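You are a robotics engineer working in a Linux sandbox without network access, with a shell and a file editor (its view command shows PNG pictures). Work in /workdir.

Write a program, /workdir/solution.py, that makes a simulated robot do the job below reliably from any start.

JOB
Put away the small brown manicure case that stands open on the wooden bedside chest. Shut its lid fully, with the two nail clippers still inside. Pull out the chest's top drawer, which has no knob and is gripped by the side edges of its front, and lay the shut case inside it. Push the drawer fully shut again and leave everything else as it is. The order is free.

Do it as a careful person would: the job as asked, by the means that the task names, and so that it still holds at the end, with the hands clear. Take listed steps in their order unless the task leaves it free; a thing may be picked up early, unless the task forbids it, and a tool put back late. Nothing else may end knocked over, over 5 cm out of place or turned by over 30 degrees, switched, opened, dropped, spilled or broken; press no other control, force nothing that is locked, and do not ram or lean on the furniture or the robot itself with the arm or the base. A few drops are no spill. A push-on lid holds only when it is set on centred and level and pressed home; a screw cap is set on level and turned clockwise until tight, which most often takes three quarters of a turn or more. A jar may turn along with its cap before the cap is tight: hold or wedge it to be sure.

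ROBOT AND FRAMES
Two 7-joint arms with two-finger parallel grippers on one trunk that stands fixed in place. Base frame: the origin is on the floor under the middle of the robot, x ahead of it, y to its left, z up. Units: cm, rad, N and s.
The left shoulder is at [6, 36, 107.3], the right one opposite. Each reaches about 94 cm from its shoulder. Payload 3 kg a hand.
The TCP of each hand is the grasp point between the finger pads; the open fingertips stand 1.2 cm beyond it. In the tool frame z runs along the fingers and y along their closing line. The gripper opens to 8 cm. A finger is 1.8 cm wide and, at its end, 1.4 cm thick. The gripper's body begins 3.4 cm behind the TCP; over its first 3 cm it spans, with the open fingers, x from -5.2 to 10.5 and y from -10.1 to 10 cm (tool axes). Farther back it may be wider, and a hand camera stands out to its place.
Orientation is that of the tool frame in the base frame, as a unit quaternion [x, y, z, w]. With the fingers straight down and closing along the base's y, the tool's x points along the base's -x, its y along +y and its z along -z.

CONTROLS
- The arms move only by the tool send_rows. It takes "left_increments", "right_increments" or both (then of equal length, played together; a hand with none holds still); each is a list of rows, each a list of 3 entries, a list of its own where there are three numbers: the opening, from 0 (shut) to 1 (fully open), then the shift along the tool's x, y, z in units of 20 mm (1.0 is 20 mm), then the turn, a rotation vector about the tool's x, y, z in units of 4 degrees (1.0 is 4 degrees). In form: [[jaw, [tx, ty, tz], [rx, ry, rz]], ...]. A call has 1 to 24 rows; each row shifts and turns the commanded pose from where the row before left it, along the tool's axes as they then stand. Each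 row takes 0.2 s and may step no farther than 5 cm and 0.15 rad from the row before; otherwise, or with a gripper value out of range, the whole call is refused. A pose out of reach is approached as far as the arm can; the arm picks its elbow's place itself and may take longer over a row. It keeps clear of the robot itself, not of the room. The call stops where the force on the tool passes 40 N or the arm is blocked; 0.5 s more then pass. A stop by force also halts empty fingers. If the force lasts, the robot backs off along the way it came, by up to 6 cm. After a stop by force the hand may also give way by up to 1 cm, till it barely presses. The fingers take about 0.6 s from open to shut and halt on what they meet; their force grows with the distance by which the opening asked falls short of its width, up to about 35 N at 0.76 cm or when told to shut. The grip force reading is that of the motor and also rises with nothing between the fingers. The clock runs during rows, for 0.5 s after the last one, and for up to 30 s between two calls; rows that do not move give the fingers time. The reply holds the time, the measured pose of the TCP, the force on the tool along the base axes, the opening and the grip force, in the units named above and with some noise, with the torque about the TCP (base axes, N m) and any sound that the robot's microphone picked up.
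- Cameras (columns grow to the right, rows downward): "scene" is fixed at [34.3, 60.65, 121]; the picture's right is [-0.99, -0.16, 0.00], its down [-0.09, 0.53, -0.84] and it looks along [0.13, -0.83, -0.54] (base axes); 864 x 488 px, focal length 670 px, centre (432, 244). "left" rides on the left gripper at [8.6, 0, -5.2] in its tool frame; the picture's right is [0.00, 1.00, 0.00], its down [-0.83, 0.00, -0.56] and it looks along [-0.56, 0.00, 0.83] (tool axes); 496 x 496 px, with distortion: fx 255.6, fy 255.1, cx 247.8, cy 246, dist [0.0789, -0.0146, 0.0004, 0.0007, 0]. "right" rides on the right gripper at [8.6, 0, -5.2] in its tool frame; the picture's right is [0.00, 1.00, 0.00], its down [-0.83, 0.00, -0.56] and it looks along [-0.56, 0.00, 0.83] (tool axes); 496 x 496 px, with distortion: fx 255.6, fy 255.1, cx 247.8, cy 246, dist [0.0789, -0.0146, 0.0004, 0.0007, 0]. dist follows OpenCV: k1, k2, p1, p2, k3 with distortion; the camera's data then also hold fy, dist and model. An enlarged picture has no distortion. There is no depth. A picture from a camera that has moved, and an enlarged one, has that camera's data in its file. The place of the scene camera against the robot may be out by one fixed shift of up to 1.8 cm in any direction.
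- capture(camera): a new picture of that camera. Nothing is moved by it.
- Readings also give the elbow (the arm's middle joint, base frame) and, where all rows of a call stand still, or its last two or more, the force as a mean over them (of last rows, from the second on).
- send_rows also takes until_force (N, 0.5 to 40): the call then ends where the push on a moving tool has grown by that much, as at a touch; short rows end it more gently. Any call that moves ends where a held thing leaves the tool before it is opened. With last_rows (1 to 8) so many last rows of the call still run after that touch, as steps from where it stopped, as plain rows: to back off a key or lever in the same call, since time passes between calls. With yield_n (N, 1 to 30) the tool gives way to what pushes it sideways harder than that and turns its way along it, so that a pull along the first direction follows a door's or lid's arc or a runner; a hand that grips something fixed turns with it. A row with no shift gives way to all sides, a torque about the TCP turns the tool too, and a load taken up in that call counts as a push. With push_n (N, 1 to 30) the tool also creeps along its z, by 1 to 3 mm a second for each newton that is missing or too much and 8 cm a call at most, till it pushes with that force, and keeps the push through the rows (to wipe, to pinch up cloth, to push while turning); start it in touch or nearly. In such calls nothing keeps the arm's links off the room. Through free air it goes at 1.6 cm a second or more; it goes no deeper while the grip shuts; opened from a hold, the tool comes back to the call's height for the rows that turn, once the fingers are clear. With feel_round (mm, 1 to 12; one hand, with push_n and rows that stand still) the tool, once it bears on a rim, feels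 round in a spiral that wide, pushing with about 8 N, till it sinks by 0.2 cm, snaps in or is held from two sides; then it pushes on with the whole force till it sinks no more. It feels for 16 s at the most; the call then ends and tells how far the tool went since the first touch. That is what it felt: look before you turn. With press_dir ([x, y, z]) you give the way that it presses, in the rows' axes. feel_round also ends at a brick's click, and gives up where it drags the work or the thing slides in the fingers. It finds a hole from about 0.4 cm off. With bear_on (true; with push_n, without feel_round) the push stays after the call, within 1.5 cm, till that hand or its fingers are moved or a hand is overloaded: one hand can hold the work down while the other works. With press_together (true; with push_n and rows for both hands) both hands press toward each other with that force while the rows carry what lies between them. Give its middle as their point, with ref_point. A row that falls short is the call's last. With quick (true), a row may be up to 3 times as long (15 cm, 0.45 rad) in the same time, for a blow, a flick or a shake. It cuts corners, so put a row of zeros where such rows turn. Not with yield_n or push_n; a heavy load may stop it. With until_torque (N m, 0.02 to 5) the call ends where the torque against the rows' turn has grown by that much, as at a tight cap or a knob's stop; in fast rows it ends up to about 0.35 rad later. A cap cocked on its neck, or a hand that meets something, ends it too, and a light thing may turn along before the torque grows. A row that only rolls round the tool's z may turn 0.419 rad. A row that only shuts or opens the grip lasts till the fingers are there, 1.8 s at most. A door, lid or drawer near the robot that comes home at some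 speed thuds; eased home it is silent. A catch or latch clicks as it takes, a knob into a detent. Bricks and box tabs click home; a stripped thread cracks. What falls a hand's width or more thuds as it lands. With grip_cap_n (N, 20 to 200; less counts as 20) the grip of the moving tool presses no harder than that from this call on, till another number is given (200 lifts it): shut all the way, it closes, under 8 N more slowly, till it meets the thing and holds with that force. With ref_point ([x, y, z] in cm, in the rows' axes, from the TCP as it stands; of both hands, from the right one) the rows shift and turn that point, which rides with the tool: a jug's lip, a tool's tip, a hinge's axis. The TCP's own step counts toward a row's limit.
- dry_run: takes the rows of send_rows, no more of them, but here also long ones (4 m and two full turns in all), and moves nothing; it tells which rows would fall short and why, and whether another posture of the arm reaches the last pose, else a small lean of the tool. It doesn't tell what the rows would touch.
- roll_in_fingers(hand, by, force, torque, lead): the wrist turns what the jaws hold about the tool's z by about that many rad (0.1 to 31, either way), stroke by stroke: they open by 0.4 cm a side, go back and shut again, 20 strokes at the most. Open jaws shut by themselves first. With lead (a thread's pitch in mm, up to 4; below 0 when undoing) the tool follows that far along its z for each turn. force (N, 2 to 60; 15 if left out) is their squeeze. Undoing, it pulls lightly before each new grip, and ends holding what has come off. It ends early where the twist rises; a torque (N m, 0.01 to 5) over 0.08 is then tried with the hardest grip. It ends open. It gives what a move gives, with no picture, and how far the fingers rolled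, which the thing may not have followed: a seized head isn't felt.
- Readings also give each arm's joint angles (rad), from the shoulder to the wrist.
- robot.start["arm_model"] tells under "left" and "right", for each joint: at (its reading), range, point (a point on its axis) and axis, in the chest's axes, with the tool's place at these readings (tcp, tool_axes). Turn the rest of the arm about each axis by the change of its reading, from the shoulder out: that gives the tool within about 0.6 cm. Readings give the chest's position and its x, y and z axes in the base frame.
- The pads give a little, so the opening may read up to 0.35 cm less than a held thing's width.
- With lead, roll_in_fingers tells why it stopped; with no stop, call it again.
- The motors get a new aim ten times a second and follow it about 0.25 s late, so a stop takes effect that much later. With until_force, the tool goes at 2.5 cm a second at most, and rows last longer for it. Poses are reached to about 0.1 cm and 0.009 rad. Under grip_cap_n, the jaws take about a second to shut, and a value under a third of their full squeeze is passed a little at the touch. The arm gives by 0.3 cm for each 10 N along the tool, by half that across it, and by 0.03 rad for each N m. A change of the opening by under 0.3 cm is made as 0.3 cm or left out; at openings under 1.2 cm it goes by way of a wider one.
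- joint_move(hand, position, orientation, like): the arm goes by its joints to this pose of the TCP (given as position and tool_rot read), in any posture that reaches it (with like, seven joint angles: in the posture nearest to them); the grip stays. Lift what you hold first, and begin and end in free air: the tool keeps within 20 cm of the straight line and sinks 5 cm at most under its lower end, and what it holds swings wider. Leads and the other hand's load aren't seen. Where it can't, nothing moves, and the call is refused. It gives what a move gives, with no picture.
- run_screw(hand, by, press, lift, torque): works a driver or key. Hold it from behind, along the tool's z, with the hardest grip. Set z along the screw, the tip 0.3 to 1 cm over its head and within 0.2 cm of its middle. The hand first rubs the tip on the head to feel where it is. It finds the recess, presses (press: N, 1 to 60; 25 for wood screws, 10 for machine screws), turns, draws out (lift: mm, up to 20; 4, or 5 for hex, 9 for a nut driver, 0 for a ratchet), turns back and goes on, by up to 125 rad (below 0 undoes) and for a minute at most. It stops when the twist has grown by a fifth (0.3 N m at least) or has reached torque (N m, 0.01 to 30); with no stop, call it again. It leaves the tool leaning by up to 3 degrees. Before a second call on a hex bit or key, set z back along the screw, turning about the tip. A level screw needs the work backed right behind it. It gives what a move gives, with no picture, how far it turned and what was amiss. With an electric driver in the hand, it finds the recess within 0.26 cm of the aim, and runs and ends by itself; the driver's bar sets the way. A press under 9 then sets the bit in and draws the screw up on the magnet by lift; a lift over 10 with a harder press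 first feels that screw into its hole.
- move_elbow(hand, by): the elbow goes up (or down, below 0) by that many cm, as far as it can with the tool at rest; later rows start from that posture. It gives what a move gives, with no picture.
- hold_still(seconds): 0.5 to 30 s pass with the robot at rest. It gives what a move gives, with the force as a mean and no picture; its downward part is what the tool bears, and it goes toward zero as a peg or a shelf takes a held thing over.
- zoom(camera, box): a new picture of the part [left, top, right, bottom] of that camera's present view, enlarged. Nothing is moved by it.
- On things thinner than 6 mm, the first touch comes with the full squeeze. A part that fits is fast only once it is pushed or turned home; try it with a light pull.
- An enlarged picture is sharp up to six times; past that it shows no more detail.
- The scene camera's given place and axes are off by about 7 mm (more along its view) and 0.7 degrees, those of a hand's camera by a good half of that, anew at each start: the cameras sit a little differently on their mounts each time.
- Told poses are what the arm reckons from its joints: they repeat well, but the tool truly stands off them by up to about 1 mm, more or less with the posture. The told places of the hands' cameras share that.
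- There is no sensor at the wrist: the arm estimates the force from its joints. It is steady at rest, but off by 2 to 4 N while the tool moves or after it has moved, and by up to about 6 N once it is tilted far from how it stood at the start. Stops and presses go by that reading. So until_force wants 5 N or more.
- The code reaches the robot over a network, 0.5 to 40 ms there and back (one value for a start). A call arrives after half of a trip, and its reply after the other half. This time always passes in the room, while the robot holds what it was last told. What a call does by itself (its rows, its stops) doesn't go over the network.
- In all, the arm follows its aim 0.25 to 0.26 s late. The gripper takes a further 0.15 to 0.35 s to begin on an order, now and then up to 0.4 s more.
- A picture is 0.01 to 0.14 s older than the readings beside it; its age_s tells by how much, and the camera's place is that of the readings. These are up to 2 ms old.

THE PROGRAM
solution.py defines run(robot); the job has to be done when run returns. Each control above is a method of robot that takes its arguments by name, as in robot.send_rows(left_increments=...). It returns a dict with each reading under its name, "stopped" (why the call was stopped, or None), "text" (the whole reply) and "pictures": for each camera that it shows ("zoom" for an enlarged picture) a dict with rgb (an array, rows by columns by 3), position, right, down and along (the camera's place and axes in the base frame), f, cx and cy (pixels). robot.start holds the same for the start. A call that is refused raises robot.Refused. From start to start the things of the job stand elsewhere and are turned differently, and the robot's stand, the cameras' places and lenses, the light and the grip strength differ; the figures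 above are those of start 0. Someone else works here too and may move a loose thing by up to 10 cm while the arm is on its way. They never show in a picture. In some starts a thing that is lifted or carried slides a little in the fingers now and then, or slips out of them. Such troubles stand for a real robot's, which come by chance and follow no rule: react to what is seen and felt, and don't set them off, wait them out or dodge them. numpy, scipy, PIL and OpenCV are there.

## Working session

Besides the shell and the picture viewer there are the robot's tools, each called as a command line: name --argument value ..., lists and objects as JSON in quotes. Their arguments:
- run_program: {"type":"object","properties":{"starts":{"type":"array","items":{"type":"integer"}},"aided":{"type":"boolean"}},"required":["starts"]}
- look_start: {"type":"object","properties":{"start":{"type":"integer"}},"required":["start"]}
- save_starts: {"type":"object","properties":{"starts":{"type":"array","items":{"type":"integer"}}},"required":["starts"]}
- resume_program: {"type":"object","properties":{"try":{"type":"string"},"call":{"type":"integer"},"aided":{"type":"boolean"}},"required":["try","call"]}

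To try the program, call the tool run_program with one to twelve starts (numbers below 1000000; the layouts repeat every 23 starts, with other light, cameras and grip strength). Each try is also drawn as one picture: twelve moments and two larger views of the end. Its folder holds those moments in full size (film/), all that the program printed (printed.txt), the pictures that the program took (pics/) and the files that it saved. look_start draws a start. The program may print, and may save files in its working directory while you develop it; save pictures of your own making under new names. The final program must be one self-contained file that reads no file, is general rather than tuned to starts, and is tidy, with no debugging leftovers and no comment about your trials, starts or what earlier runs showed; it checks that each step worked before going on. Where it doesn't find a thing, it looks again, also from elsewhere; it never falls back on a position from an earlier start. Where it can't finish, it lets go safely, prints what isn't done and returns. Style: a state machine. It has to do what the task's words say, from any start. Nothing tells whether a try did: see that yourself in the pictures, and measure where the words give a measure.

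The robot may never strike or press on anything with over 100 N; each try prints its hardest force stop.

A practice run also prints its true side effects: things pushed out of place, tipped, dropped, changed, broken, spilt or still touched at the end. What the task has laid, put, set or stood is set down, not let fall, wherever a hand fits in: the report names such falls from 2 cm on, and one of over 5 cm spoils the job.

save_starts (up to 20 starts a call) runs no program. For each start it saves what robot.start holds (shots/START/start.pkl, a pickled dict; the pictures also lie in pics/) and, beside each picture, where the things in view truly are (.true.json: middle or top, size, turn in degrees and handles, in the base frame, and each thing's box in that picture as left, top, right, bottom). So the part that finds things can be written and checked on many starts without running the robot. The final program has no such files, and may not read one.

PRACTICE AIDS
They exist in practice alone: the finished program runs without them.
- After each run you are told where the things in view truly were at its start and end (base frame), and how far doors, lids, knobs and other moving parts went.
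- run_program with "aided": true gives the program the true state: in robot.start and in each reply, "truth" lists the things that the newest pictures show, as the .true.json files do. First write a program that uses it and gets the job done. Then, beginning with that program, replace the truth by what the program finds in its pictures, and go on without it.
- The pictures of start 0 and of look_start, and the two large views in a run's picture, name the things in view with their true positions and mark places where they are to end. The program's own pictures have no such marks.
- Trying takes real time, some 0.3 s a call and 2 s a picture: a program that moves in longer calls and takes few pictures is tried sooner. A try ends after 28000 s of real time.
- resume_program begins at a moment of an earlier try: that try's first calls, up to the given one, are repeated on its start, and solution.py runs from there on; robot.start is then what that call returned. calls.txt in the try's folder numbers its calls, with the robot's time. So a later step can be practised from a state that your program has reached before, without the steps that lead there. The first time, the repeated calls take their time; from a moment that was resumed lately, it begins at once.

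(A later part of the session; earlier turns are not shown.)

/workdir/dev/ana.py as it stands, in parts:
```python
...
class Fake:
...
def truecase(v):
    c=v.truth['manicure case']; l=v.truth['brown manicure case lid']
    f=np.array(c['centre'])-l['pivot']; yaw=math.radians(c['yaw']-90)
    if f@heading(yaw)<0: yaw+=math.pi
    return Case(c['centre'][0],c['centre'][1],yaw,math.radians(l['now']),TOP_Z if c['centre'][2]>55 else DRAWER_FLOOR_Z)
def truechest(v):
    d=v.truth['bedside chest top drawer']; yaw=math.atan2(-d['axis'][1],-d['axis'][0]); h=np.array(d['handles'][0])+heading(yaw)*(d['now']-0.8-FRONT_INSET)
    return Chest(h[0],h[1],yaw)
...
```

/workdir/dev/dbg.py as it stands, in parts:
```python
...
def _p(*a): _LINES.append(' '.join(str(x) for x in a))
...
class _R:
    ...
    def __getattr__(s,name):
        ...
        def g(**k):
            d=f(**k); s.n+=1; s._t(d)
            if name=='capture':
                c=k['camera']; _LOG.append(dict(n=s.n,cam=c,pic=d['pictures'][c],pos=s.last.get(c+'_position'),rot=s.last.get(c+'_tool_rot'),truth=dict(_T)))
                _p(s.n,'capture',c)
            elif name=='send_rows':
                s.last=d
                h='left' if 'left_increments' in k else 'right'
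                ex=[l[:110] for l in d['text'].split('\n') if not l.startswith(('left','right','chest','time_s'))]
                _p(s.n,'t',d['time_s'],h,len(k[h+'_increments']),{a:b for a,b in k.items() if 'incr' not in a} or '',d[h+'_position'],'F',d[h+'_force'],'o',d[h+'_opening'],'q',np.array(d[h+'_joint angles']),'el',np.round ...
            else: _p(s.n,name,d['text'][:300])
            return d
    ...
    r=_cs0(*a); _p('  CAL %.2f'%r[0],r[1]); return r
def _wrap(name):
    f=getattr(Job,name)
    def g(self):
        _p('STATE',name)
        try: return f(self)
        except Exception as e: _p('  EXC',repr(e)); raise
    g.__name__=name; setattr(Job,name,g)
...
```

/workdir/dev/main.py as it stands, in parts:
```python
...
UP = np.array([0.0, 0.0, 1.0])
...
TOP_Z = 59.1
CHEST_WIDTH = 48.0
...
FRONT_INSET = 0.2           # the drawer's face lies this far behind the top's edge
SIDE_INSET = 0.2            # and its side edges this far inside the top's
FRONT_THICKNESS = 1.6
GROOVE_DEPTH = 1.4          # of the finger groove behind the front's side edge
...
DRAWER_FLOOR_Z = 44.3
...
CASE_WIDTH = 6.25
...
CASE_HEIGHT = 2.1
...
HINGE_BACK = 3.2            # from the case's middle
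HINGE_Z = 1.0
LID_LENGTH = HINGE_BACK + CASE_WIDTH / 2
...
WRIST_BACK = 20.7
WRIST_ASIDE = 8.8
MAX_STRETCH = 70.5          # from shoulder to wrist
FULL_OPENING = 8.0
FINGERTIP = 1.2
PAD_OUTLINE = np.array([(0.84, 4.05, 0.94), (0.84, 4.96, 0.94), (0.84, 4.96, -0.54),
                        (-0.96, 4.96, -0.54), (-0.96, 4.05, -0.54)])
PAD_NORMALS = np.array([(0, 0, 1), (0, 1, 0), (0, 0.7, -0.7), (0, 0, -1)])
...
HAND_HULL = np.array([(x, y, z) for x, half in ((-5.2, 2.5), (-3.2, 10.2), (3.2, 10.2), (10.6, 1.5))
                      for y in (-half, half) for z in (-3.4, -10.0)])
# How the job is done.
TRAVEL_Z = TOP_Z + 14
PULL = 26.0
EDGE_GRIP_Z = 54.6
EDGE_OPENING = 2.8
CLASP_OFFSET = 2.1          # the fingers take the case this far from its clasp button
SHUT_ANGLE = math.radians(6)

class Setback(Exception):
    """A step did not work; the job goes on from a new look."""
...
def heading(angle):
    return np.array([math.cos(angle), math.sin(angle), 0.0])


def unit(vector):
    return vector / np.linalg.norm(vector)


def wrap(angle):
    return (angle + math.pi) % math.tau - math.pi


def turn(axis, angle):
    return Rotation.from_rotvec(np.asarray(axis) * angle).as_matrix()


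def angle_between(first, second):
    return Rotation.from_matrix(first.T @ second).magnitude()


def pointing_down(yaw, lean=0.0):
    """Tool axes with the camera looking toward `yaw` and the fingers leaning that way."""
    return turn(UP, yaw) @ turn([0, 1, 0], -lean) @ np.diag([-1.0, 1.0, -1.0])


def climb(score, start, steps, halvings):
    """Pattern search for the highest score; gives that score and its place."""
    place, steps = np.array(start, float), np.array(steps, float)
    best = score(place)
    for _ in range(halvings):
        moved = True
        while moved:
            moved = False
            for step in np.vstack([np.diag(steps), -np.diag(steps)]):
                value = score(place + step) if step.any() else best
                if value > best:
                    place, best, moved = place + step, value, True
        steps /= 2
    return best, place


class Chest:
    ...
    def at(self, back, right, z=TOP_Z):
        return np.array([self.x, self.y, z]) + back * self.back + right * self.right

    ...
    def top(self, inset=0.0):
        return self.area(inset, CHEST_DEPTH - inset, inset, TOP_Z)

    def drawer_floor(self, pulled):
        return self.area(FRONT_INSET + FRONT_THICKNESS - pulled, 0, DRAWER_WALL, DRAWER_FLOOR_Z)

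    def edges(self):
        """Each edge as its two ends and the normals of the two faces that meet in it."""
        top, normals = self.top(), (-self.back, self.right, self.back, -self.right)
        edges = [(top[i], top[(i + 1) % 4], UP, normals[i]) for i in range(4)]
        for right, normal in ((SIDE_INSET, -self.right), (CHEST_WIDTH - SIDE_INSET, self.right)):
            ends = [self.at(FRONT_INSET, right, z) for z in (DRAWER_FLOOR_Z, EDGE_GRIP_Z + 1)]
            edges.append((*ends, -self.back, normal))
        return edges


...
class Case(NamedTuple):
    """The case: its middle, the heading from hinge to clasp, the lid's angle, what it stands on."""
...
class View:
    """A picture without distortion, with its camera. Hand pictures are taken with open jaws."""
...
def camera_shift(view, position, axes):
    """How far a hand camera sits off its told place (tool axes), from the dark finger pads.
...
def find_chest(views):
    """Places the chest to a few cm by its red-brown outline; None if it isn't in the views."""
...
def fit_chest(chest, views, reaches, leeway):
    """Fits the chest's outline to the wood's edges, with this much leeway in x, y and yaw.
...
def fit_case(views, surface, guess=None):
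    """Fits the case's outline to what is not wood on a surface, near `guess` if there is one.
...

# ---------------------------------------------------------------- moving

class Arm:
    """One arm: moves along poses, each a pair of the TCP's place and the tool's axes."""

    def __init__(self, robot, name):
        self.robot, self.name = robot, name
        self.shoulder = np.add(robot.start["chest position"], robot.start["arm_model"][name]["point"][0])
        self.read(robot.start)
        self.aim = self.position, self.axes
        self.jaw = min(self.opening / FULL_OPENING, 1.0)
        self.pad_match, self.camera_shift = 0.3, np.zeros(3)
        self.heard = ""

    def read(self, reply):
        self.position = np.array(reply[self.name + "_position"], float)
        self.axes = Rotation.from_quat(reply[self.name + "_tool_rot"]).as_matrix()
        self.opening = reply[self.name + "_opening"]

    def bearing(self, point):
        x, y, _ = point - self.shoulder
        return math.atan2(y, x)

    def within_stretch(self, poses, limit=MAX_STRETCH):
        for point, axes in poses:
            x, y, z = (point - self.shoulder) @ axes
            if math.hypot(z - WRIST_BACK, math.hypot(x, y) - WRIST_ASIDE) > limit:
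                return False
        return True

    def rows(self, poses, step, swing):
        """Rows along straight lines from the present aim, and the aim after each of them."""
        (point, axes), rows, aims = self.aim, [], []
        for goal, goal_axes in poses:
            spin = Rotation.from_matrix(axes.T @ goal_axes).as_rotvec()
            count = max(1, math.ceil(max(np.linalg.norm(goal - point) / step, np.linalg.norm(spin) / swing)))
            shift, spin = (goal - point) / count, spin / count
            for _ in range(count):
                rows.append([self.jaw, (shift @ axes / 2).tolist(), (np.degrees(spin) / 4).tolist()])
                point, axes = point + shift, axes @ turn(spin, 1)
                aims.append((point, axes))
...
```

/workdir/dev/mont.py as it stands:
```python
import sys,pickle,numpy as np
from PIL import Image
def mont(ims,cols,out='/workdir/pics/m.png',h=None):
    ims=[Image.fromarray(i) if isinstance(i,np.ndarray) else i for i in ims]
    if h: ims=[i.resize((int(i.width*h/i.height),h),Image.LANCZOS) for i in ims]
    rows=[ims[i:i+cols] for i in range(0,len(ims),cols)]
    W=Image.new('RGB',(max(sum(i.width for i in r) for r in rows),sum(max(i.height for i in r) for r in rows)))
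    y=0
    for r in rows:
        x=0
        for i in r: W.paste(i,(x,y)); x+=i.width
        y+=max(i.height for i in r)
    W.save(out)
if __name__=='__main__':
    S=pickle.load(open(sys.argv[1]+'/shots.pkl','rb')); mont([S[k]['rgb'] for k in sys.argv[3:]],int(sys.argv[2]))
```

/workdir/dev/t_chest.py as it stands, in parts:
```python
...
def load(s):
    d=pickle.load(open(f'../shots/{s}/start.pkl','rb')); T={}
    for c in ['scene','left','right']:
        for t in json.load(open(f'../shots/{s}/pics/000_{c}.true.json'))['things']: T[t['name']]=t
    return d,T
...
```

```bash
cd /workdir/dev; cp main.py main_v1.py; python - <<'E'
s=open('main.py').read()
head=s[:s.index('# ---------------------------------------------------------------- moving')]
head=head.replace('''MAX_STRETCH = 70.5          # from shoulder to wrist
''','''MAX_STRETCH = 72.0          # from shoulder to wrist
GOOD_SLACK = 0.18           # left to the joints' ends, or as much before a dead point
LEAST_SLACK = 0.07
''')
head=head.replace('''TRAVEL_Z = TOP_Z + 14
PULL = 26.0
EDGE_GRIP_Z = 54.6
''','''TRAVEL_Z = TOP_Z + 14
SWING_Z = TOP_Z + 22        # where an arm may change its posture
FIRST_PULL = 7.0            # from here on, upright fingers fit behind the drawer's front
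FULL_PULL = 25.0
EDGE_TOP_Z = 56.2
''')
head=head.replace("for z in (DRAWER_FLOOR_Z, EDGE_GRIP_Z + 1)]","for z in (DRAWER_FLOOR_Z, EDGE_TOP_Z - 0.6)]")
head=head.replace("FINGERTIP = 1.2\n","FINGERTIP = 1.2\nFINGER_WIDTH = 1.8\n")
head=head.replace('''def climb(''','''def raised(pose, height):
    point, axes = pose
    return point + UP * max(0, height - point[2]), axes


def steps_along(start, poses, step, swing):
    """Poses on straight lines from `start` through `poses`, no farther apart than `step` and `swing`."""
    for (point, axes), (goal, goal_axes) in zip([start, *poses], poses):
        spin = Rotation.from_matrix(axes.T @ goal_axes).as_rotvec()
        count = max(1, math.ceil(max(np.linalg.norm(goal - point) / step, np.linalg.norm(spin) / swing)))
        for share in np.arange(1, count + 1) / count:
            yield point + share * (goal - point), axes @ turn(spin, share)


def finger_lead(axes, direction):
    """How far the fingertips' foremost corner stands ahead of the TCP in this direction."""
    x, _, z = direction @ axes
    return FINGERTIP * z + FINGER_WIDTH / 2 * abs(x)


def climb(''')
tail='''# ---------------------------------------------------------------- moving

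class Linkage:
    """An arm's joints. The arm follows rows with the least joint motion, which is foreseen here."""

    LEVER = 30.0            # weighs a turn of the tool against a shift

    def __init__(self, model, origin):
        self.zero = np.array(model["at"])
        self.low, self.high = np.transpose(model["range"])
        self.points = np.add(model["point"], origin)
        self.spindles = np.array([unit(np.array(axis)) for axis in model["axis"]])
        self.tcp = np.add(model["tcp"], origin)
        self.tool_axes = Rotation.from_matrix(np.transpose(model["tool_axes"])).as_matrix()

    def forward(self, joints):
        """The tool's pose, and how it moves with each joint."""
        axes, shift, points, spindles = np.eye(3), np.zeros(3), [], []
        turns = Rotation.from_rotvec(self.spindles * (joints - self.zero)[:, None]).as_matrix()
        for point, spindle, turned in zip(self.points, self.spindles, turns):
            points.append(axes @ point + shift)
            spindles.append(axes @ spindle)
            axes = axes @ turned
            shift = points[-1] - axes @ point
        tcp = axes @ self.tcp + shift
        rates = np.hstack([np.cross(spindles, tcp - np.array(points)), self.LEVER * np.array(spindles)])
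        return (tcp, axes @ self.tool_axes), rates.T

    def solve(self, joints, pose, rounds):
        """The joints near these that reach the pose, and their slack (below 0 if they don't)."""
        for _ in range(rounds):
            (point, axes), rates = self.forward(joints)
            miss = np.append(pose[0] - point, self.LEVER * Rotation.from_matrix(pose[1] @ axes.T).as_rotvec())
            if np.linalg.norm(miss) < 0.05:
                agility = np.linalg.svd(rates, compute_uv=False)[-1] / 20
                return joints, min(agility, *(joints - self.low), *(self.high - joints))
            step = rates.T @ np.linalg.solve(rates @ rates.T + 0.05 * np.eye(6), miss)
            joints = joints + step * min(1, 0.3 / abs(step).max())
        return joints, -1.0

    def follow(self, joints, poses):
        """The joints at the end of a way, and their least slack along it."""
        least = math.inf
        for pose in steps_along(self.forward(joints)[0], poses, 2.5, 0.12):
            joints, slack = self.solve(joints, pose, 6)
            least = min(least, slack)
            if least < 0:
                break
        return joints, least

    def postures(self, pose):
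        """Joints that reach the pose, with the elbow up or swung in toward the robot's middle."""
        x, y, _ = pose[0] - self.points[0]
        bearing, found = math.atan2(y, x) * self.spindles[0, 2], []
        middle = (self.low[6] + self.high[6]) / 2
        for swing, roll in itertools.product((0, 0.3, 0.6, 0.9), (0, 1.8, -1.8)):
            joints, _ = self.solve(np.array([bearing + swing, 1.0, -swing, 1.8, roll, 0.6, middle]), pose, 40)
            joints[6] = middle + wrap(joints[6] - middle)
            joints, slack = self.solve(joints, pose, 1)
            if slack > LEAST_SLACK and joints[2] < 0.3 and all(abs(joints - old).max() > 0.15 for old in found):
                found.append(joints)
        return found


class Plan(NamedTuple):
    """A way for an arm, with the posture to begin it in (None where plain rows lead there)."""
    arm: "Arm"
    way: list
    posture: np.ndarray
    slack: float


class Arm:
    """One arm: moves along poses, each a pair of the TCP's place and the tool's axes."""

    def __init__(self, robot, name):
        self.robot, self.name = robot, name
        self.linkage = Linkage(robot.start["arm_model"][name], robot.start["chest position"])
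        self.shoulder = self.linkage.points[0]
        self.read(robot.start)
        self.aim = self.position, self.axes
        self.jaw = min(self.opening / FULL_OPENING, 1.0)
        self.pad_match, self.camera_shift = 0.3, np.zeros(3)

    def read(self, reply):
        self.position = np.array(reply[self.name + "_position"], float)
        self.axes = Rotation.from_quat(reply[self.name + "_tool_rot"]).as_matrix()
        self.joints = np.array(reply[self.name + "_joint angles"], float)
        self.opening = reply[self.name + "_opening"]

    def bearing(self, point):
        x, y, _ = point - self.shoulder
        return math.atan2(y, x)

    def within_stretch(self, pose):
        x, y, z = (pose[0] - self.shoulder) @ pose[1]
        return math.hypot(z - WRIST_BACK, math.hypot(x, y) - WRIST_ASIDE) < MAX_STRETCH

    def arrive(self, reply, aim):
        """Takes in the reply to a move; gives why the arm stopped short of its aim, or None."""
        self.read(reply)
        if reply["stopped"] or np.linalg.norm(self.position - aim[0]) > 1:
            self.aim = self.position, self.axes
            return reply["stopped"] or "it fell short"
        self.aim = aim
        return None

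    def play(self, poses, step, swing=0.12, **options):
        """Moves along the poses; gives why the arm stopped short, or None."""
        aims = list(steps_along(self.aim, poses, step, swing))
        for first in range(0, len(aims), 24):
            batch, rows = aims[first:first + 24], []
            for (point, axes), (goal, goal_axes) in zip([self.aim, *batch], batch):
                spin = Rotation.from_matrix(axes.T @ goal_axes).as_rotvec()
                rows.append([self.jaw, ((goal - point) @ axes / 2).tolist(), (np.degrees(spin) / 4).tolist()])
            stopped = self.arrive(self.robot.send_rows(**{self.name + "_increments": rows}, **options), batch[-1])
            if stopped:
                return stopped
        return None

    def move(self, *poses, step=3.5, **options):
        """A move that has to run to its end."""
        stopped = self.play(poses, step, **options)
        if stopped:
            raise Setback(f"the {self.name} arm stopped: {stopped}")

    def shift(self, offset, **options):
        self.move((self.aim[0] + offset, self.aim[1]), **options)

    def feel(self, offset, force, step=0.2):
        """Creeps by `offset`; True if it touched something on the way."""
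        return self.play([(self.aim[0] + offset, self.aim[1])], step, until_force=force) is not None

    def set_jaws(self, opening):
        self.jaw = opening / FULL_OPENING
        self.play([self.aim], 1)

    def route(self, pose):
        """Up, and across to above `pose` with the wrist turning through its middle range."""
        poses = [raised(self.aim, TRAVEL_Z), raised(pose, TRAVEL_Z)]
        if angle_between(self.aim[1], pose[1]) > 2.2:
            middle = (poses[0][0] + poses[1][0]) / 2
            poses.insert(1, (middle, pointing_down(self.bearing(middle))))
        return poses

    def plan(self, way):
        """The best posture for a way: the one that rows lead to, if that leaves slack enough."""
        plan = Plan(self, way, None, -1.0)
        if not all(map(self.within_stretch, way)):
            return plan
        joints, slack = self.linkage.follow(self.joints, self.route(way[0]))
        if slack > LEAST_SLACK:
            plan = plan._replace(slack=self.linkage.follow(joints, way)[1])
        if plan.slack < GOOD_SLACK:
            for posture in self.linkage.postures(raised(way[0], SWING_Z)):
                _, slack = self.linkage.follow(posture, way)
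                if slack > plan.slack + 0.03:
                    plan = Plan(self, way, posture, slack)
        return plan

    def begin(self, plan):
        """Goes with open jaws to the first pose of a plan's way."""
        self.jaw, pose = 1.0, plan.way[0]
        if plan.posture is None:
            self.move(*self.route(pose), pose)
        else:
            self.play([raised(self.aim, SWING_Z)], 3.5)
            if self.position[2] < TRAVEL_Z - 5:
                raise Setback(f"the {self.name} hand does not come up")
            point, axes = over = raised(pose, SWING_Z)
            reply = self.robot.joint_move(hand=self.name, position=point.tolist(), like=plan.posture.tolist(),
                                          orientation=Rotation.from_matrix(axes).as_quat().tolist())
            if self.arrive(reply, over):
                raise Setback(f"the {self.name} arm did not get into its posture")
            self.move(pose)
        if np.linalg.norm(self.position - pose[0]) > 0.2 or angle_between(self.axes, pose[1]) > 0.015:
            self.aim = self.position, self.axes
            self.move(pose)

    def view(self, picture):
        """The hand camera's picture, with the camera where the finger pads say it is."""
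        if self.pad_match < 0.65 and self.opening > FULL_OPENING - 0.1:
            match, shift = camera_shift(View(picture), self.position, self.axes)
            if match > self.pad_match:
                self.pad_match, self.camera_shift = match, shift
        return View(picture, self.axes @ self.camera_shift)

    def look(self):
        return self.view(self.robot.capture(camera=self.name)["pictures"][self.name])


def best_plan(plans):
    """The first plan with good slack, else the best one that will do, else None."""
    best = None
    for plan in plans:
        if plan.slack >= GOOD_SLACK:
            return plan
        if plan.slack > (best.slack if best else LEAST_SLACK):
            best = plan
    return best


# ---------------------------------------------------------------- the job

class Job:
    """The state machine. Each state is a method that gives the next state, or None at the end."""

    TRIES = {"survey": 4, "inspect": 24, "shut_lid": 5, "drag_case": 4, "open_drawer": 6,
             "pick_case": 7, "lay_case": 7, "shut_drawer": 4}

    def __init__(self, robot):
        self.robot = robot
        self.arms = [Arm(robot, "left"), Arm(robot, "right")]
        pictures = robot.start["pictures"]
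        self.room_views = [View(pictures["scene"])] + [arm.view(pictures[arm.name]) for arm in self.arms]
        self.tries = dict.fromkeys(self.TRIES, 0)
        self.chest = self.case = self.arm = None
        self.pulled = 0.0           # how far the drawer stands out
        self.pressed = False        # the lid has been pressed home
        self.laid = False           # the case has been set down in the drawer

    def run(self):
        state = self.survey
        while state is not None:
            self.tries[state.__name__] += 1
            if self.tries[state.__name__] > self.TRIES[state.__name__]:
                break
            try:
                state = state()
            except (Setback, self.robot.Refused) as trouble:
                print(f"{state.__name__}: {trouble}")
                state = self.inspect if self.chest else self.survey
        self.finish()

    # -- arms

    def park(self, arm):
        """Draws an arm back toward its shoulder, clear of whatever stands to the chest's right."""
        def outside(point):
            return (point - self.chest.at(0, CHEST_WIDTH)) @ self.chest.right if self.chest else 0

        for bearing in np.radians(range(0, 50, 5)):
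            point = arm.shoulder + 38 * heading(bearing) - 15 * UP
            if outside(point) < 1:
                break
        if np.linalg.norm(arm.aim[0] - point) > 3:
            arm.begin(arm.plan([(point, pointing_down(bearing))]))

    def begin(self, plan):
        """Parks the other arm and goes to where the plan's way begins."""
        if plan is None:
            raise Setback("the place is out of reach")
        for arm in self.arms:
            if arm is not plan.arm:
                self.park(arm)
        self.arm = plan.arm
        self.arm.begin(plan)
        return self.arm

    def arms_near(self, point):
        return sorted(self.arms, key=lambda arm: np.linalg.norm(point - arm.shoulder))

    def drawer_clearance(self, point, axes):
        """The least gap between the hand at this pose and the walls of the open drawer."""
        floor = self.chest.drawer_floor(self.pulled)
        hull = HAND_HULL @ axes.T + point
        near, far = hull - floor[0], floor[2] - hull
        return min((gap @ way).min() for gap in (near, far) for way in (self.chest.back, self.chest.right))

    # -- looking

    def views_from(self, point, swings):
        """Views with the wrist swung this way and that, at `point` or as near as an arm comes."""
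        arm = self.arms_near(point)[0]
        bearing, views = arm.bearing(point), []
        for swing in swings:
            axes = pointing_down(bearing + swing)
            self.begin(best_plan(arm.plan([(point - short * heading(bearing), axes)]) for short in range(0, 40, 2)))
            views.append(arm.look())
        return views

    def top_views(self, back):
        return self.views_from(self.chest.at(back, CHEST_WIDTH / 2, TOP_Z + 24), (-1.2, 1.2))

    def drawer_views(self):
        return self.views_from(self.chest.at(-self.pulled / 2, CHEST_WIDTH / 2, TRAVEL_Z), (-0.9, 0.9))

    def surface(self, floor):
        return self.chest.top(0.4) if floor == TOP_Z else self.chest.drawer_floor(self.pulled)

    def case_in(self, views, floor, guess=None):
        """The case on this floor, if the views show it well."""
        case, overlap = fit_case(views, self.surface(floor), guess)
        if overlap < 0.85 and guess is not None:
            return self.case_in(views, floor)
        return case if overlap > 0.75 else None

    def close_look(self):
        """Looks at the case from two sides, where it was seen last."""
        point = self.case.middle * [1, 1, 0] + UP * TRAVEL_Z
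        return self.case_in(self.views_from(point, (0.6, -0.6)), self.case.floor)

    def confirm_case(self):
        """A last look before touching the case: it has to lie where the move was planned for."""
        before = self.case
        now = self.case_in([self.arm.look()], before.floor, before)
        if now is None:
            raise Setback("the case is no longer in view")
        if np.linalg.norm(now.middle - before.middle) > 1 or abs(wrap(2 * (now.yaw - before.yaw))) > 0.2:
            self.case = now
            raise Setback("the case has been moved")
        return now._replace(yaw=before.yaw + wrap(2 * (now.yaw - before.yaw)) / 2, lid=before.lid)

    # -- states

    def survey(self):
        """Finds the chest, and the case on it."""
        if self.tries["survey"] > 1:
            for arm in self.arms:
                self.park(arm)
                self.room_views.append(arm.look())
            self.room_views[0] = View(self.robot.capture(camera="scene")["pictures"]["scene"])
        self.chest = find_chest(self.room_views)
        if self.chest is None:
            raise Setback("the chest is not in view")
        views = self.top_views(8 + 4 * self.tries["survey"])
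        self.room_views += views
        self.chest, edges = fit_chest(find_chest(self.room_views) or self.chest, views, (4, 1.5, 0.8), (5, 5, 0.2))
        if not {0, 3} <= edges:
            self.chest = None
            raise Setback("the chest's front and left edge are not clear")
        self.case = self.case_in(views, TOP_Z)
        return self.inspect

    def inspect(self):
        """Looks where and how the case lies, and picks the next step by that."""
        self.case = self.case and self.close_look()
        if self.case is None:
            self.case = self.case_in(self.top_views(8 + 7 * (self.tries["inspect"] % 3)), TOP_Z)
            if self.case is None and self.pulled:
                self.case = self.case_in(self.drawer_views(), DRAWER_FLOOR_Z)
            return self.inspect
        if not self.pressed or self.case.lid > SHUT_ANGLE:
            return self.shut_lid
        if self.laid and self.case.floor == DRAWER_FLOOR_Z:
            return self.shut_drawer
        return self.pick_case if self.pulled > FULL_PULL - 1 else self.open_drawer

    def lid_way(self, case, axes):
        """Over the case, down behind the lid, over with it to just above its rim, and down on it."""
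        path = [(4.2, max(2.6, 1.5 + LID_LENGTH * math.sin(case.lid)))]
        if case.lid > 0.5:
            behind = 3.6 - LID_LENGTH * min(math.cos(case.lid), 0)
            height = LID_LENGTH * math.sin(max(case.lid, math.pi / 2)) - 1.8
            path = [(-behind, height), (0.5, 4.4), (3.0, 3.6), (4.2, 2.6)]
        points = [case.middle + (ahead - HINGE_BACK) * heading(case.yaw) + (up + HINGE_Z + FINGERTIP) * UP
                  for ahead, up in path]
        over_case = case.middle * [1, 1, 0] + UP * TRAVEL_Z
        return [(point, axes) for point in (over_case, points[0] + 4.5 * UP, *points, points[-1] - 2.5 * UP)]

    def shut_lid(self):
        """Folds the lid over with the shut fingers and presses it till the clasp takes."""
        arm, case, self.pressed = self.arm, self.case, False
        if case.lid > 2.6:
            print("The lid lies too flat to be pushed up.")
            return None
        if case.floor == TOP_Z:
            choices = [pointing_down(arm.bearing(case.middle), lean) for lean in np.radians(range(0, 31, 5))]
        else:
            choices = [axes for axes in (pointing_down(self.chest.yaw + i * math.pi / 2) for i in range(4))
                       if min(self.drawer_clearance(*pose) for pose in self.lid_way(case, axes)) > 0.3]
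        plan = best_plan(arm.plan(self.lid_way(case, axes)) for axes in choices)
        if plan is None and case.floor == TOP_Z:
            return self.drag_case
        self.begin(plan)
        _, above, *fold, _ = self.lid_way(self.confirm_case(), arm.aim[1])
        arm.jaw = 0.0
        try:
            arm.move(above, step=1.5)
            arm.move(*fold, step=0.5, until_force=9)
            touched = arm.feel(-2.5 * UP, 10)
            lid_top = arm.position[2] - FINGERTIP - case.floor
        finally:
            arm.shift(3 * UP)
        if not touched or abs(lid_top - CASE_HEIGHT) > 0.6:
            raise Setback("the lid was not felt at its shut height")
        self.pressed = True
        return self.inspect

    def drag_case(self):
        """Draws a case that lies too far off toward the shoulder, with the fingertips on it."""
        arm, case = self.arm, self.case
        bearing = arm.bearing(case.middle)
        spot = case.middle + UP * (CASE_HEIGHT + FINGERTIP) - 1.5 * heading(bearing)
        self.begin(best_plan(arm.plan([(spot + rise * UP, pointing_down(bearing, lean)) for rise in (10, -1)])
                             for lean in np.radians(range(0, 46, 5))))
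        self.confirm_case()
        arm.jaw = 0.0
        try:
            arm.shift(-5 * UP, step=1)
            if not arm.feel(-7 * UP, 8, step=0.3):
                raise Setback("the case was not felt")
            arm.shift(-5 * heading(bearing), step=0.5, push_n=6)
        finally:
            arm.shift(3 * UP)
        return self.inspect

    def edge_way(self, axes, goal):
        """To look at the front's left edge, beside it, round it, out to `goal` with it, and away."""
        chest, lean = self.chest, math.acos(min(-axes[2, 2], 1))
        level = chest.at(FRONT_INSET + FRONT_THICKNESS / 2 - self.pulled,
                         SIDE_INSET - finger_lead(axes, chest.right), EDGE_TOP_Z - 1.8 * lean)
        beside, inside = level - 1.8 * chest.right, level + GROOVE_DEPTH * chest.right
        pull = (self.pulled - goal) * chest.back
        points = beside + 1.5 * chest.back + 2 * UP, beside, inside, inside + pull, beside + pull
        return [(point, axes) for point in points] + [raised((points[-1], axes), TRAVEL_Z)]

    def edge_plans(self, leans, goal):
        """Ways with the fingers leaning toward the chest's side, the camera on either side of them."""
        chest = self.chest
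        for arm, slant, lean, roll in itertools.product(
                self.arms_near(chest.at(0, 0)), (0, 0.12), np.radians(leans), (0, math.pi)):
            axes = turn(chest.right, slant) @ pointing_down(chest.yaw - math.pi / 2, lean) @ turn(UP, roll)
            yield arm.plan(self.edge_way(axes, goal))

    def open_drawer(self):
        """Pinches the front's side edge and pulls: first from the groove behind it, then upright."""
        in_groove = self.pulled < FIRST_PULL - 1
        leans, goal = ((40, 35, 30, 25), FIRST_PULL) if in_groove else ((0, 15), FULL_PULL)
        arm = self.begin(best_plan(self.edge_plans(leans, goal)))
        if not self.pulled:
            self.chest, _ = fit_chest(self.chest, [arm.look()], (1.2, 0.6), (0.5, 0.5, 1e-6))
        chest, (beside, axes) = self.chest, self.edge_way(arm.aim[1], goal)[1]
        search = (0, 0.45, -0.45)[(self.tries["open_drawer"] - 1) % 3] * (not self.pulled) * chest.back
        arm.jaw = EDGE_OPENING / FULL_OPENING
        try:
            arm.move((beside + search, axes), (beside + search + 0.8 * chest.right, axes), step=0.5)
            if arm.feel((1 + GROOVE_DEPTH + 0.4 * in_groove) * chest.right, 7, step=0.15):
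                if (arm.position - beside) @ chest.right < 1.8 + 0.4:
                    raise Setback("the finger did not get behind the drawer's front")
                arm.shift(-0.2 * chest.right)
            self.pull_edge(goal)
        finally:
            arm.set_jaws(EDGE_OPENING)
            arm.shift(((beside - arm.aim[0]) @ chest.right) * chest.right, step=1)
        return self.inspect if self.pulled > FULL_PULL - 1 else self.open_drawer

    def pull_edge(self, goal):
        """Pulls in stages, each from where the runners have led the hand, so that no side load builds up."""
        arm, back = self.arm, self.chest.back
        arm.set_jaws(0)
        middle = self.chest.at(FRONT_INSET + FRONT_THICKNESS / 2, 0)
        axes = arm.aim[1]
        while True:
            if not FRONT_THICKNESS - 0.4 < arm.opening < FRONT_THICKNESS + 0.9:
                raise Setback("the drawer's edge is not between the fingers")
            self.pulled = max(0.0, (middle - arm.position) @ back)
            if self.pulled > goal - 0.4:
                return
            stage, step = (1.5, 0.3) if self.pulled < 1 else (min(9, goal + 0.1 - self.pulled), 1)
            before = arm.position
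            stopped = arm.play([(before - stage * back, axes)], step)
            if stopped:
                self.pulled += (before - arm.position) @ back
                raise Setback(f"the drawer does not follow: {stopped}")

    def grasp_ways(self, case):
        """Ways to take the case across its width, beside its clasp button; the easiest first."""
        bearing = self.arm.bearing(case.middle)
        yaws = sorted((case.yaw + math.pi / 2, case.yaw - math.pi / 2), key=lambda yaw: abs(wrap(yaw - bearing)))
        for lean, yaw, side in itertools.product(np.radians((0, 6, 12)), yaws, (-1, 1)):
            point = case.middle + side * CLASP_OFFSET * heading(yaw) + (FINGERTIP + 0.35) * UP
            axes = pointing_down(yaw, lean)
            if case.floor == TOP_Z or self.drawer_clearance(point, axes) > 0.3:
                yield [(point + 8 * UP, axes), (point, axes)]

    def holds_case(self):
        return CASE_WIDTH - 0.6 < self.arm.opening < CASE_WIDTH + 1.2

    def pick_case(self):
        """Takes the shut case across its width."""
        planned = self.case
        plan = best_plan(map(self.arm.plan, self.grasp_ways(planned)))
        if plan is None:
            return self.drag_case if planned.floor == TOP_Z else self.shut_drawer
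        arm = self.begin(plan)
        self.case = self.confirm_case()
        swing = turn(UP, self.case.yaw - planned.yaw)
        point, axes = self.case.middle + swing @ (plan.way[1][0] - planned.middle), swing @ plan.way[1][1]
        self.laid = False
        try:
            arm.move((point + 3.5 * UP, axes), step=1.5)
            arm.move((point, axes), step=0.4, until_force=8)
            arm.set_jaws(0)
            if not self.holds_case():
                raise Setback("the case is not between the fingers")
        except Setback:
            arm.set_jaws(FULL_OPENING)
            raise
        return self.lay_case

    def carrying_plans(self):
        """Ways from the grasp to the drawer's floor, as near its front as the hand fits in."""
        arm, chest = self.arm, self.chest
        point, axes = arm.aim
        lifted, z = point + 2.5 * UP, DRAWER_FLOOR_Z + point[2] - self.case.floor
        for quarter, right in itertools.product((0, 1, -1), CHEST_WIDTH / 2 + np.array([0, -4, 4, -8, 8, -12])):
            yaw = chest.yaw + quarter * math.pi / 2
            goal_axes = turn(UP, yaw - math.atan2(-axes[1, 0], -axes[0, 0])) @ axes
            spots = (chest.at(back, right, z) for back in np.arange(-self.pulled, 0, 0.25))
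            goal = next((spot for spot in spots if self.drawer_clearance(spot, goal_axes) > 1.3), None)
            if goal is not None:
                way = [(lifted, axes), raised((goal, goal_axes), lifted[2]), (goal, goal_axes)]
                yield Plan(arm, way, None, arm.linkage.follow(arm.joints, way)[1])

    def lay_case(self):
        """Carries the case low over top and drawer, and lets go once it bears on the drawer's floor."""
        arm, case, (point, axes) = self.arm, self.case, self.arm.aim
        plan = best_plan(self.carrying_plans())
        if plan is None:
            arm.set_jaws(FULL_OPENING)
            raise Setback("the drawer is out of reach from this grasp")
        lifted, over_goal, (goal, goal_axes) = plan.way
        try:
            for pose, step in ((lifted, 0.8), (over_goal, 2), ((goal + 3 * UP, goal_axes), 2)):
                arm.move(pose, step=step, swing=0.1)
                if not self.holds_case():
                    raise Setback("the case slipped from the fingers")
            self.laid = arm.feel(-3.8 * UP, 7)
        except Setback:
            self.case = None
            if self.holds_case():
                arm.feel(-UP * (arm.position[2] - goal[2] + 0.5), 7, step=0.4)
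            raise
        finally:
            arm.set_jaws(FULL_OPENING)
        swing = goal_axes @ axes.T
        x, y, _ = goal + swing @ (case.middle - point)
        self.case = Case(x, y, case.yaw + math.atan2(swing[1, 0], swing[0, 0]), 0.0, DRAWER_FLOOR_Z)
        arm.shift(3 * UP, step=1)
        return self.inspect

    def pushing_plans(self):
        """Ways for the fingertips to push on the front's face, near its top and away from the lock."""
        chest = self.chest
        arms = self.arms_near(chest.at(0, CHEST_WIDTH / 4))
        for arm, lean, right, roll in itertools.product(arms, (0.35, 0.2), (14, 22, 6, 30), (0, math.pi)):
            axes = pointing_down(chest.yaw, lean) @ turn(UP, roll)
            home = chest.at(FRONT_INSET - finger_lead(axes, chest.back), right, EDGE_TOP_Z - 0.6)
            before = home - (self.pulled + 2.5) * chest.back
            yield arm.plan([(before + 5 * UP, axes), (before, axes), (home, axes)])

    def shut_drawer(self):
        """Pushes the drawer in, and eases it home till a further push moves it no more."""
        plan = best_plan(self.pushing_plans())
        arm, back = self.begin(plan), self.chest.back
        _, before, (home, axes) = plan.way
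        arm.set_jaws(0)
        arm.move(before, step=1, until_force=10)
        try:
            arm.move((before[0] + 3 * back, axes), step=0.3)
            if self.pulled > 3:
                arm.move((home - 2 * back, axes), step=1)
            for _ in range(4):
                left = (home - arm.position) @ back
                stopped = arm.feel((left + 1) * back, 12, step=0.15)
                if stopped and left - (home - arm.position) @ back < 0.15:
                    break
        finally:
            self.pulled = max(0.0, (home - arm.position) @ back)
            arm.shift(-2.5 * back, step=1)
        if self.pulled > 0.6:
            raise Setback("the drawer did not go home")
        self.pulled = 0.0
        return None

    def finish(self):
        """Takes the hands clear and tells what is left undone."""
        for arm in sorted(self.arms, key=lambda arm: arm is not self.arm):
            try:
                self.park(arm)
            except (Setback, self.robot.Refused) as trouble:
                print(f"finish: {trouble}")
        undone = [text for text, done in (
            ("the lid is not shut", self.pressed),
            ("the case has not been laid in the drawer", self.laid),
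            ("the drawer is not shut", not self.pulled)) if not done]
        print("Not done: " + "; ".join(undone) if undone else "The shut case lies in the shut drawer.")


def run(robot):
    Job(robot).run()
'''
open('main.py','w').write(head+tail)
d=open('dbg.py').read()
d=d.replace('''            else: _p(s.n,name,d['text'][:300])''','''            elif name=='joint_move':
                s.last=d; h=k['hand']; ex=[l[:200] for l in d['text'].split('\\n') if not l.startswith(('left','right','chest','time_s'))]
                _p(s.n,'t',d['time_s'],h,'0 JOINT',d[h+'_position'],'like',np.array(k['like']),'q',np.array(d[h+'_joint angles']),ex)
            else: _p(s.n,name,d['text'][:300])''')
d=d.replace('''def _wrap(name):''','''_bp0=best_plan
def best_plan(plans):
    t=_time.time(); seen=[]
    def g():
        for p in plans: seen.append(round(float(p.slack),2)); yield p
    p=_bp0(g())
    if p is None or len(seen)>1 or p.posture is not None or p.slack<0.25:
        _p('  PLAN',seen,p and (p.arm.name,'lean %.0f'%math.degrees(math.acos(min(1,-p.way[0][1][2,2]))),'slack %.2f'%p.slack,p.posture),'(%.1fs)'%(_time.time()-t))
    return p
def _wrap(name):''')
open('dbg.py','w').write(d)
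E
cat > fake.py <<'E'
# kinematic dry run of the planners on all layouts
from ana import *
import json,time,sys
def truth(s):
    T={}
    for c in ('scene','left','right'):
        for f in glob.glob(f'../shots/{s}/pics/*{c}.true.json'):
            d=json.load(open(f)); d=d if isinstance(d,list) else d.get('things',d)
            for t in d: T[t['name']]=t
    return T
def go(arm,plan,upto=None):
    if plan.posture is None: q,_=arm.linkage.follow(arm.joints,arm.route(plan.way[0]))
    else: q=plan.posture
    q,_=arm.linkage.follow(q,plan.way[:upto]); arm.joints=q; arm.aim=plan.way[:upto][-1]
def show(n,p,t): return '%s %s'%(n,'NONE' if p is None else '%s%s %.2f l%.0f'%(p.arm.name[0],'' if p.posture is None else 'J',p.slack,math.degrees(math.acos(min(1,-p.way[0][1][2,2])))))+'(%.0f)'%(time.time()-t)
def park(j,arm):
    for a in j.arms:
        if a is not arm:
            p=a.plan([(a.shoulder+[38,0,-15],pointing_down(0))]); go(a,p)
for s in map(int,sys.argv[1:]):
    st=pickle.load(open(f'../shots/{s}/start.pkl','rb')); j=Job.__new__(Job); j.robot=Fake(st); j.arms=[Arm(j.robot,n) for n in ('left','right')]; j.pulled=0
    class v: truth=truth(s)
    try: j.chest=truechest(v); j.case=c=truecase(v)
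    except KeyError as e: print(s,'no truth',e); continue
    j.arm=arm=j.arms_near(c.middle)[0]; park(j,None); out=[]
    t=time.time(); p=best_plan(arm.plan(j.lid_way(c,pointing_down(arm.bearing(c.middle),l))) for l in np.radians(range(0,31,5))); out.append(show('lid',p,t))
    if p: go(arm,p)
    for leans,goal in (((40,35,30,25),FIRST_PULL),((0,15),FULL_PULL)):
        t=time.time(); p=best_plan(j.edge_plans(leans,goal)); out.append(show('edge',p,t)); j.pulled=goal
        if p: park(j,p.arm); go(p.arm,p)
    park(j,arm); t=time.time(); p=best_plan(map(arm.plan,j.grasp_ways(c))); out.append(show('pick',p,t))
    if p:
        go(arm,p); t=time.time(); p=best_plan(j.carrying_plans()); out.append(show('lay',p,t))
        if p: go(arm,p); out.append('r%.0f'%((p.way[-1][0]-j.chest.at(0,0))@j.chest.right))
    t=time.time(); p=best_plan(j.pushing_plans()); out.append(show('push',p,t))
    if p: out.append('r%.0f'%((p.way[-1][0]-j.chest.at(0,0))@j.chest.right))
    print(s,'d%.0f'%np.linalg.norm((c.middle-arm.shoulder)[:2]),' | '.join(out))
E
OMP_NUM_THREADS=1 python fake.py $(seq 0 22)
```

```text
0 d67 lid r 0.54 l0(0) | edge r 0.23 l25(0) | edge rJ 0.32 l0(0) | pick r 0.46 l0(0) | lay r 0.25 l0(0) | r24 | push rJ 0.23 l20(0) | r14
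1 d61 lid r 0.62 l0(0) | edge lJ 0.45 l40(0) | edge l 0.20 l0(0) | pick r 0.67 l0(0) | lay r 0.36 l0(0) | r24 | push rJ 0.20 l20(0) | r22
2 d66 lid r 0.43 l0(0) | edge l 0.21 l40(0) | edge rJ 0.33 l0(0) | pick r 0.45 l0(0) | lay r 0.33 l0(0) | r24 | push rJ 0.19 l11(0) | r22
3 d65 lid r 0.45 l0(0) | edge l 0.19 l40(0) | edge rJ 0.33 l0(0) | pick r 0.57 l0(0) | lay r 0.33 l0(0) | r24 | push rJ 0.19 l11(0) | r22
4 d73 lid r 0.21 l0(0) | edge l 0.23 l40(0) | edge rJ 0.33 l0(0) | pick r 0.34 l0(0) | lay r 0.33 l0(0) | r24 | push rJ 0.19 l11(0) | r22
5 d74 lid l 0.25 l0(0) | edge lJ 0.36 l40(0) | edge lJ 0.32 l0(0) | pick lJ 0.34 l0(0) | lay l 0.18 l0(0) | r20 | push l 0.40 l20(0) | r14
6 d60 lid r 0.58 l0(0) | edge l 0.33 l40(0) | edge l 0.34 l0(0) | pick r 0.67 l0(0) | lay r 0.36 l0(0) | r24 | push rJ 0.21 l20(0) | r14
7 d75 lid r 0.27 l5(0) | edge r 0.18 l25(0) | edge r 0.30 l0(0) | pick r 0.33 l0(0) | lay r 0.31 l0(0) | r24 | push rJ 0.18 l20(0) | r6
8 d68 lid l 0.32 l0(0) | edge lJ 0.19 l25(0) | edge lJ 0.29 l0(0) | pick l 0.26 l0(0) | lay l 0.11 l0(0) | r20 | push lJ 0.42 l20(0) | r14
9 d73 lid r 0.24 l10(0) | edge l 0.23 l40(0) | edge rJ 0.33 l0(0) | pick r 0.28 l0(0) | lay r 0.33 l0(0) | r24 | push rJ 0.19 l11(0) | r22
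10 d63 lid r 0.62 l0(0) | edge l 0.33 l40(0) | edge l 0.35 l0(0) | pick r 0.64 l0(0) | lay r 0.36 l0(0) | r24 | push rJ 0.21 l20(0) | r14
11 d65 lid r 0.58 l0(0) | edge r 0.23 l25(0) | edge rJ 0.32 l0(0) | pick r 0.48 l0(0) | lay r 0.25 l0(0) | r24 | push rJ 0.23 l20(0) | r14
12 d70 lid l 0.21 l0(0) | edge lJ 0.19 l25(0) | edge lJ 0.29 l0(0) | pick l 0.22 l0(0) | lay l 0.11 l0(0) | r16 | push l 0.24 l20(0) | r14
13 d71 lid r 0.43 l0(0) | edge r 0.19 l25(0) | edge r 0.37 l0(0) | pick r 0.48 l0(0) | lay r 0.31 l0(0) | r24 | push rJ 0.18 l20(0) | r6
14 d67 lid r 0.52 l0(0) | edge l 0.33 l40(0) | edge l 0.34 l0(0) | pick r 0.56 l0(0) | lay r 0.36 l0(0) | r24 | push rJ 0.21 l20(0) | r14
15 d72 lid l 0.35 l0(0) | edge lJ 0.36 l40(0) | edge lJ 0.32 l0(0) | pick l 0.26 l0(0) | lay NONE(0) | push lJ 0.38 l20(0) | r14
16 d69 lid l 0.49 l0(0) | edge lJ 0.19 l25(0) | edge lJ 0.29 l0(0) | pick l 0.34 l0(0) | lay l 0.10 l0(0) | r20 | push lJ 0.42 l20(0) | r14
17 d71 lid r 0.42 l0(0) | edge l 0.41 l40(0) | edge l 0.28 l0(0) | pick r 0.45 l0(0) | lay r 0.36 l0(0) | r24 | push rJ 0.21 l20(0) | r14
18 d72 lid l 0.34 l0(0) | edge lJ 0.19 l25(0) | edge lJ 0.29 l0(0) | pick lJ 0.35 l0(0) | lay l 0.20 l0(0) | r20 | push l 0.31 l20(0) | r14
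19 d77 lid l 0.23 l10(0) | edge lJ 0.36 l40(0) | edge lJ 0.32 l0(0) | pick lJ 0.28 l6(0) | lay l 0.20 l6(0) | r16 | push l 0.41 l20(0) | r14
20 d70 lid r 0.19 l0(0) | edge l 0.34 l40(0) | edge l 0.34 l0(0) | pick r 0.44 l0(0) | lay r 0.36 l0(0) | r24 | push rJ 0.21 l20(0) | r14
21 d73 lid r 0.22 l10(0) | edge l 0.19 l40(0) | edge rJ 0.33 l0(0) | pick r 0.27 l0(0) | lay r 0.31 l0(0) | r24 | push rJ 0.19 l11(0) | r22
22 d72 lid l 0.36 l0(0) | edge lJ 0.36 l40(0) | edge lJ 0.32 l0(0) | pick l 0.23 l0(0) | lay l 0.07 l0(0) | r12 | push l 0.25 l20(0) | r14
```

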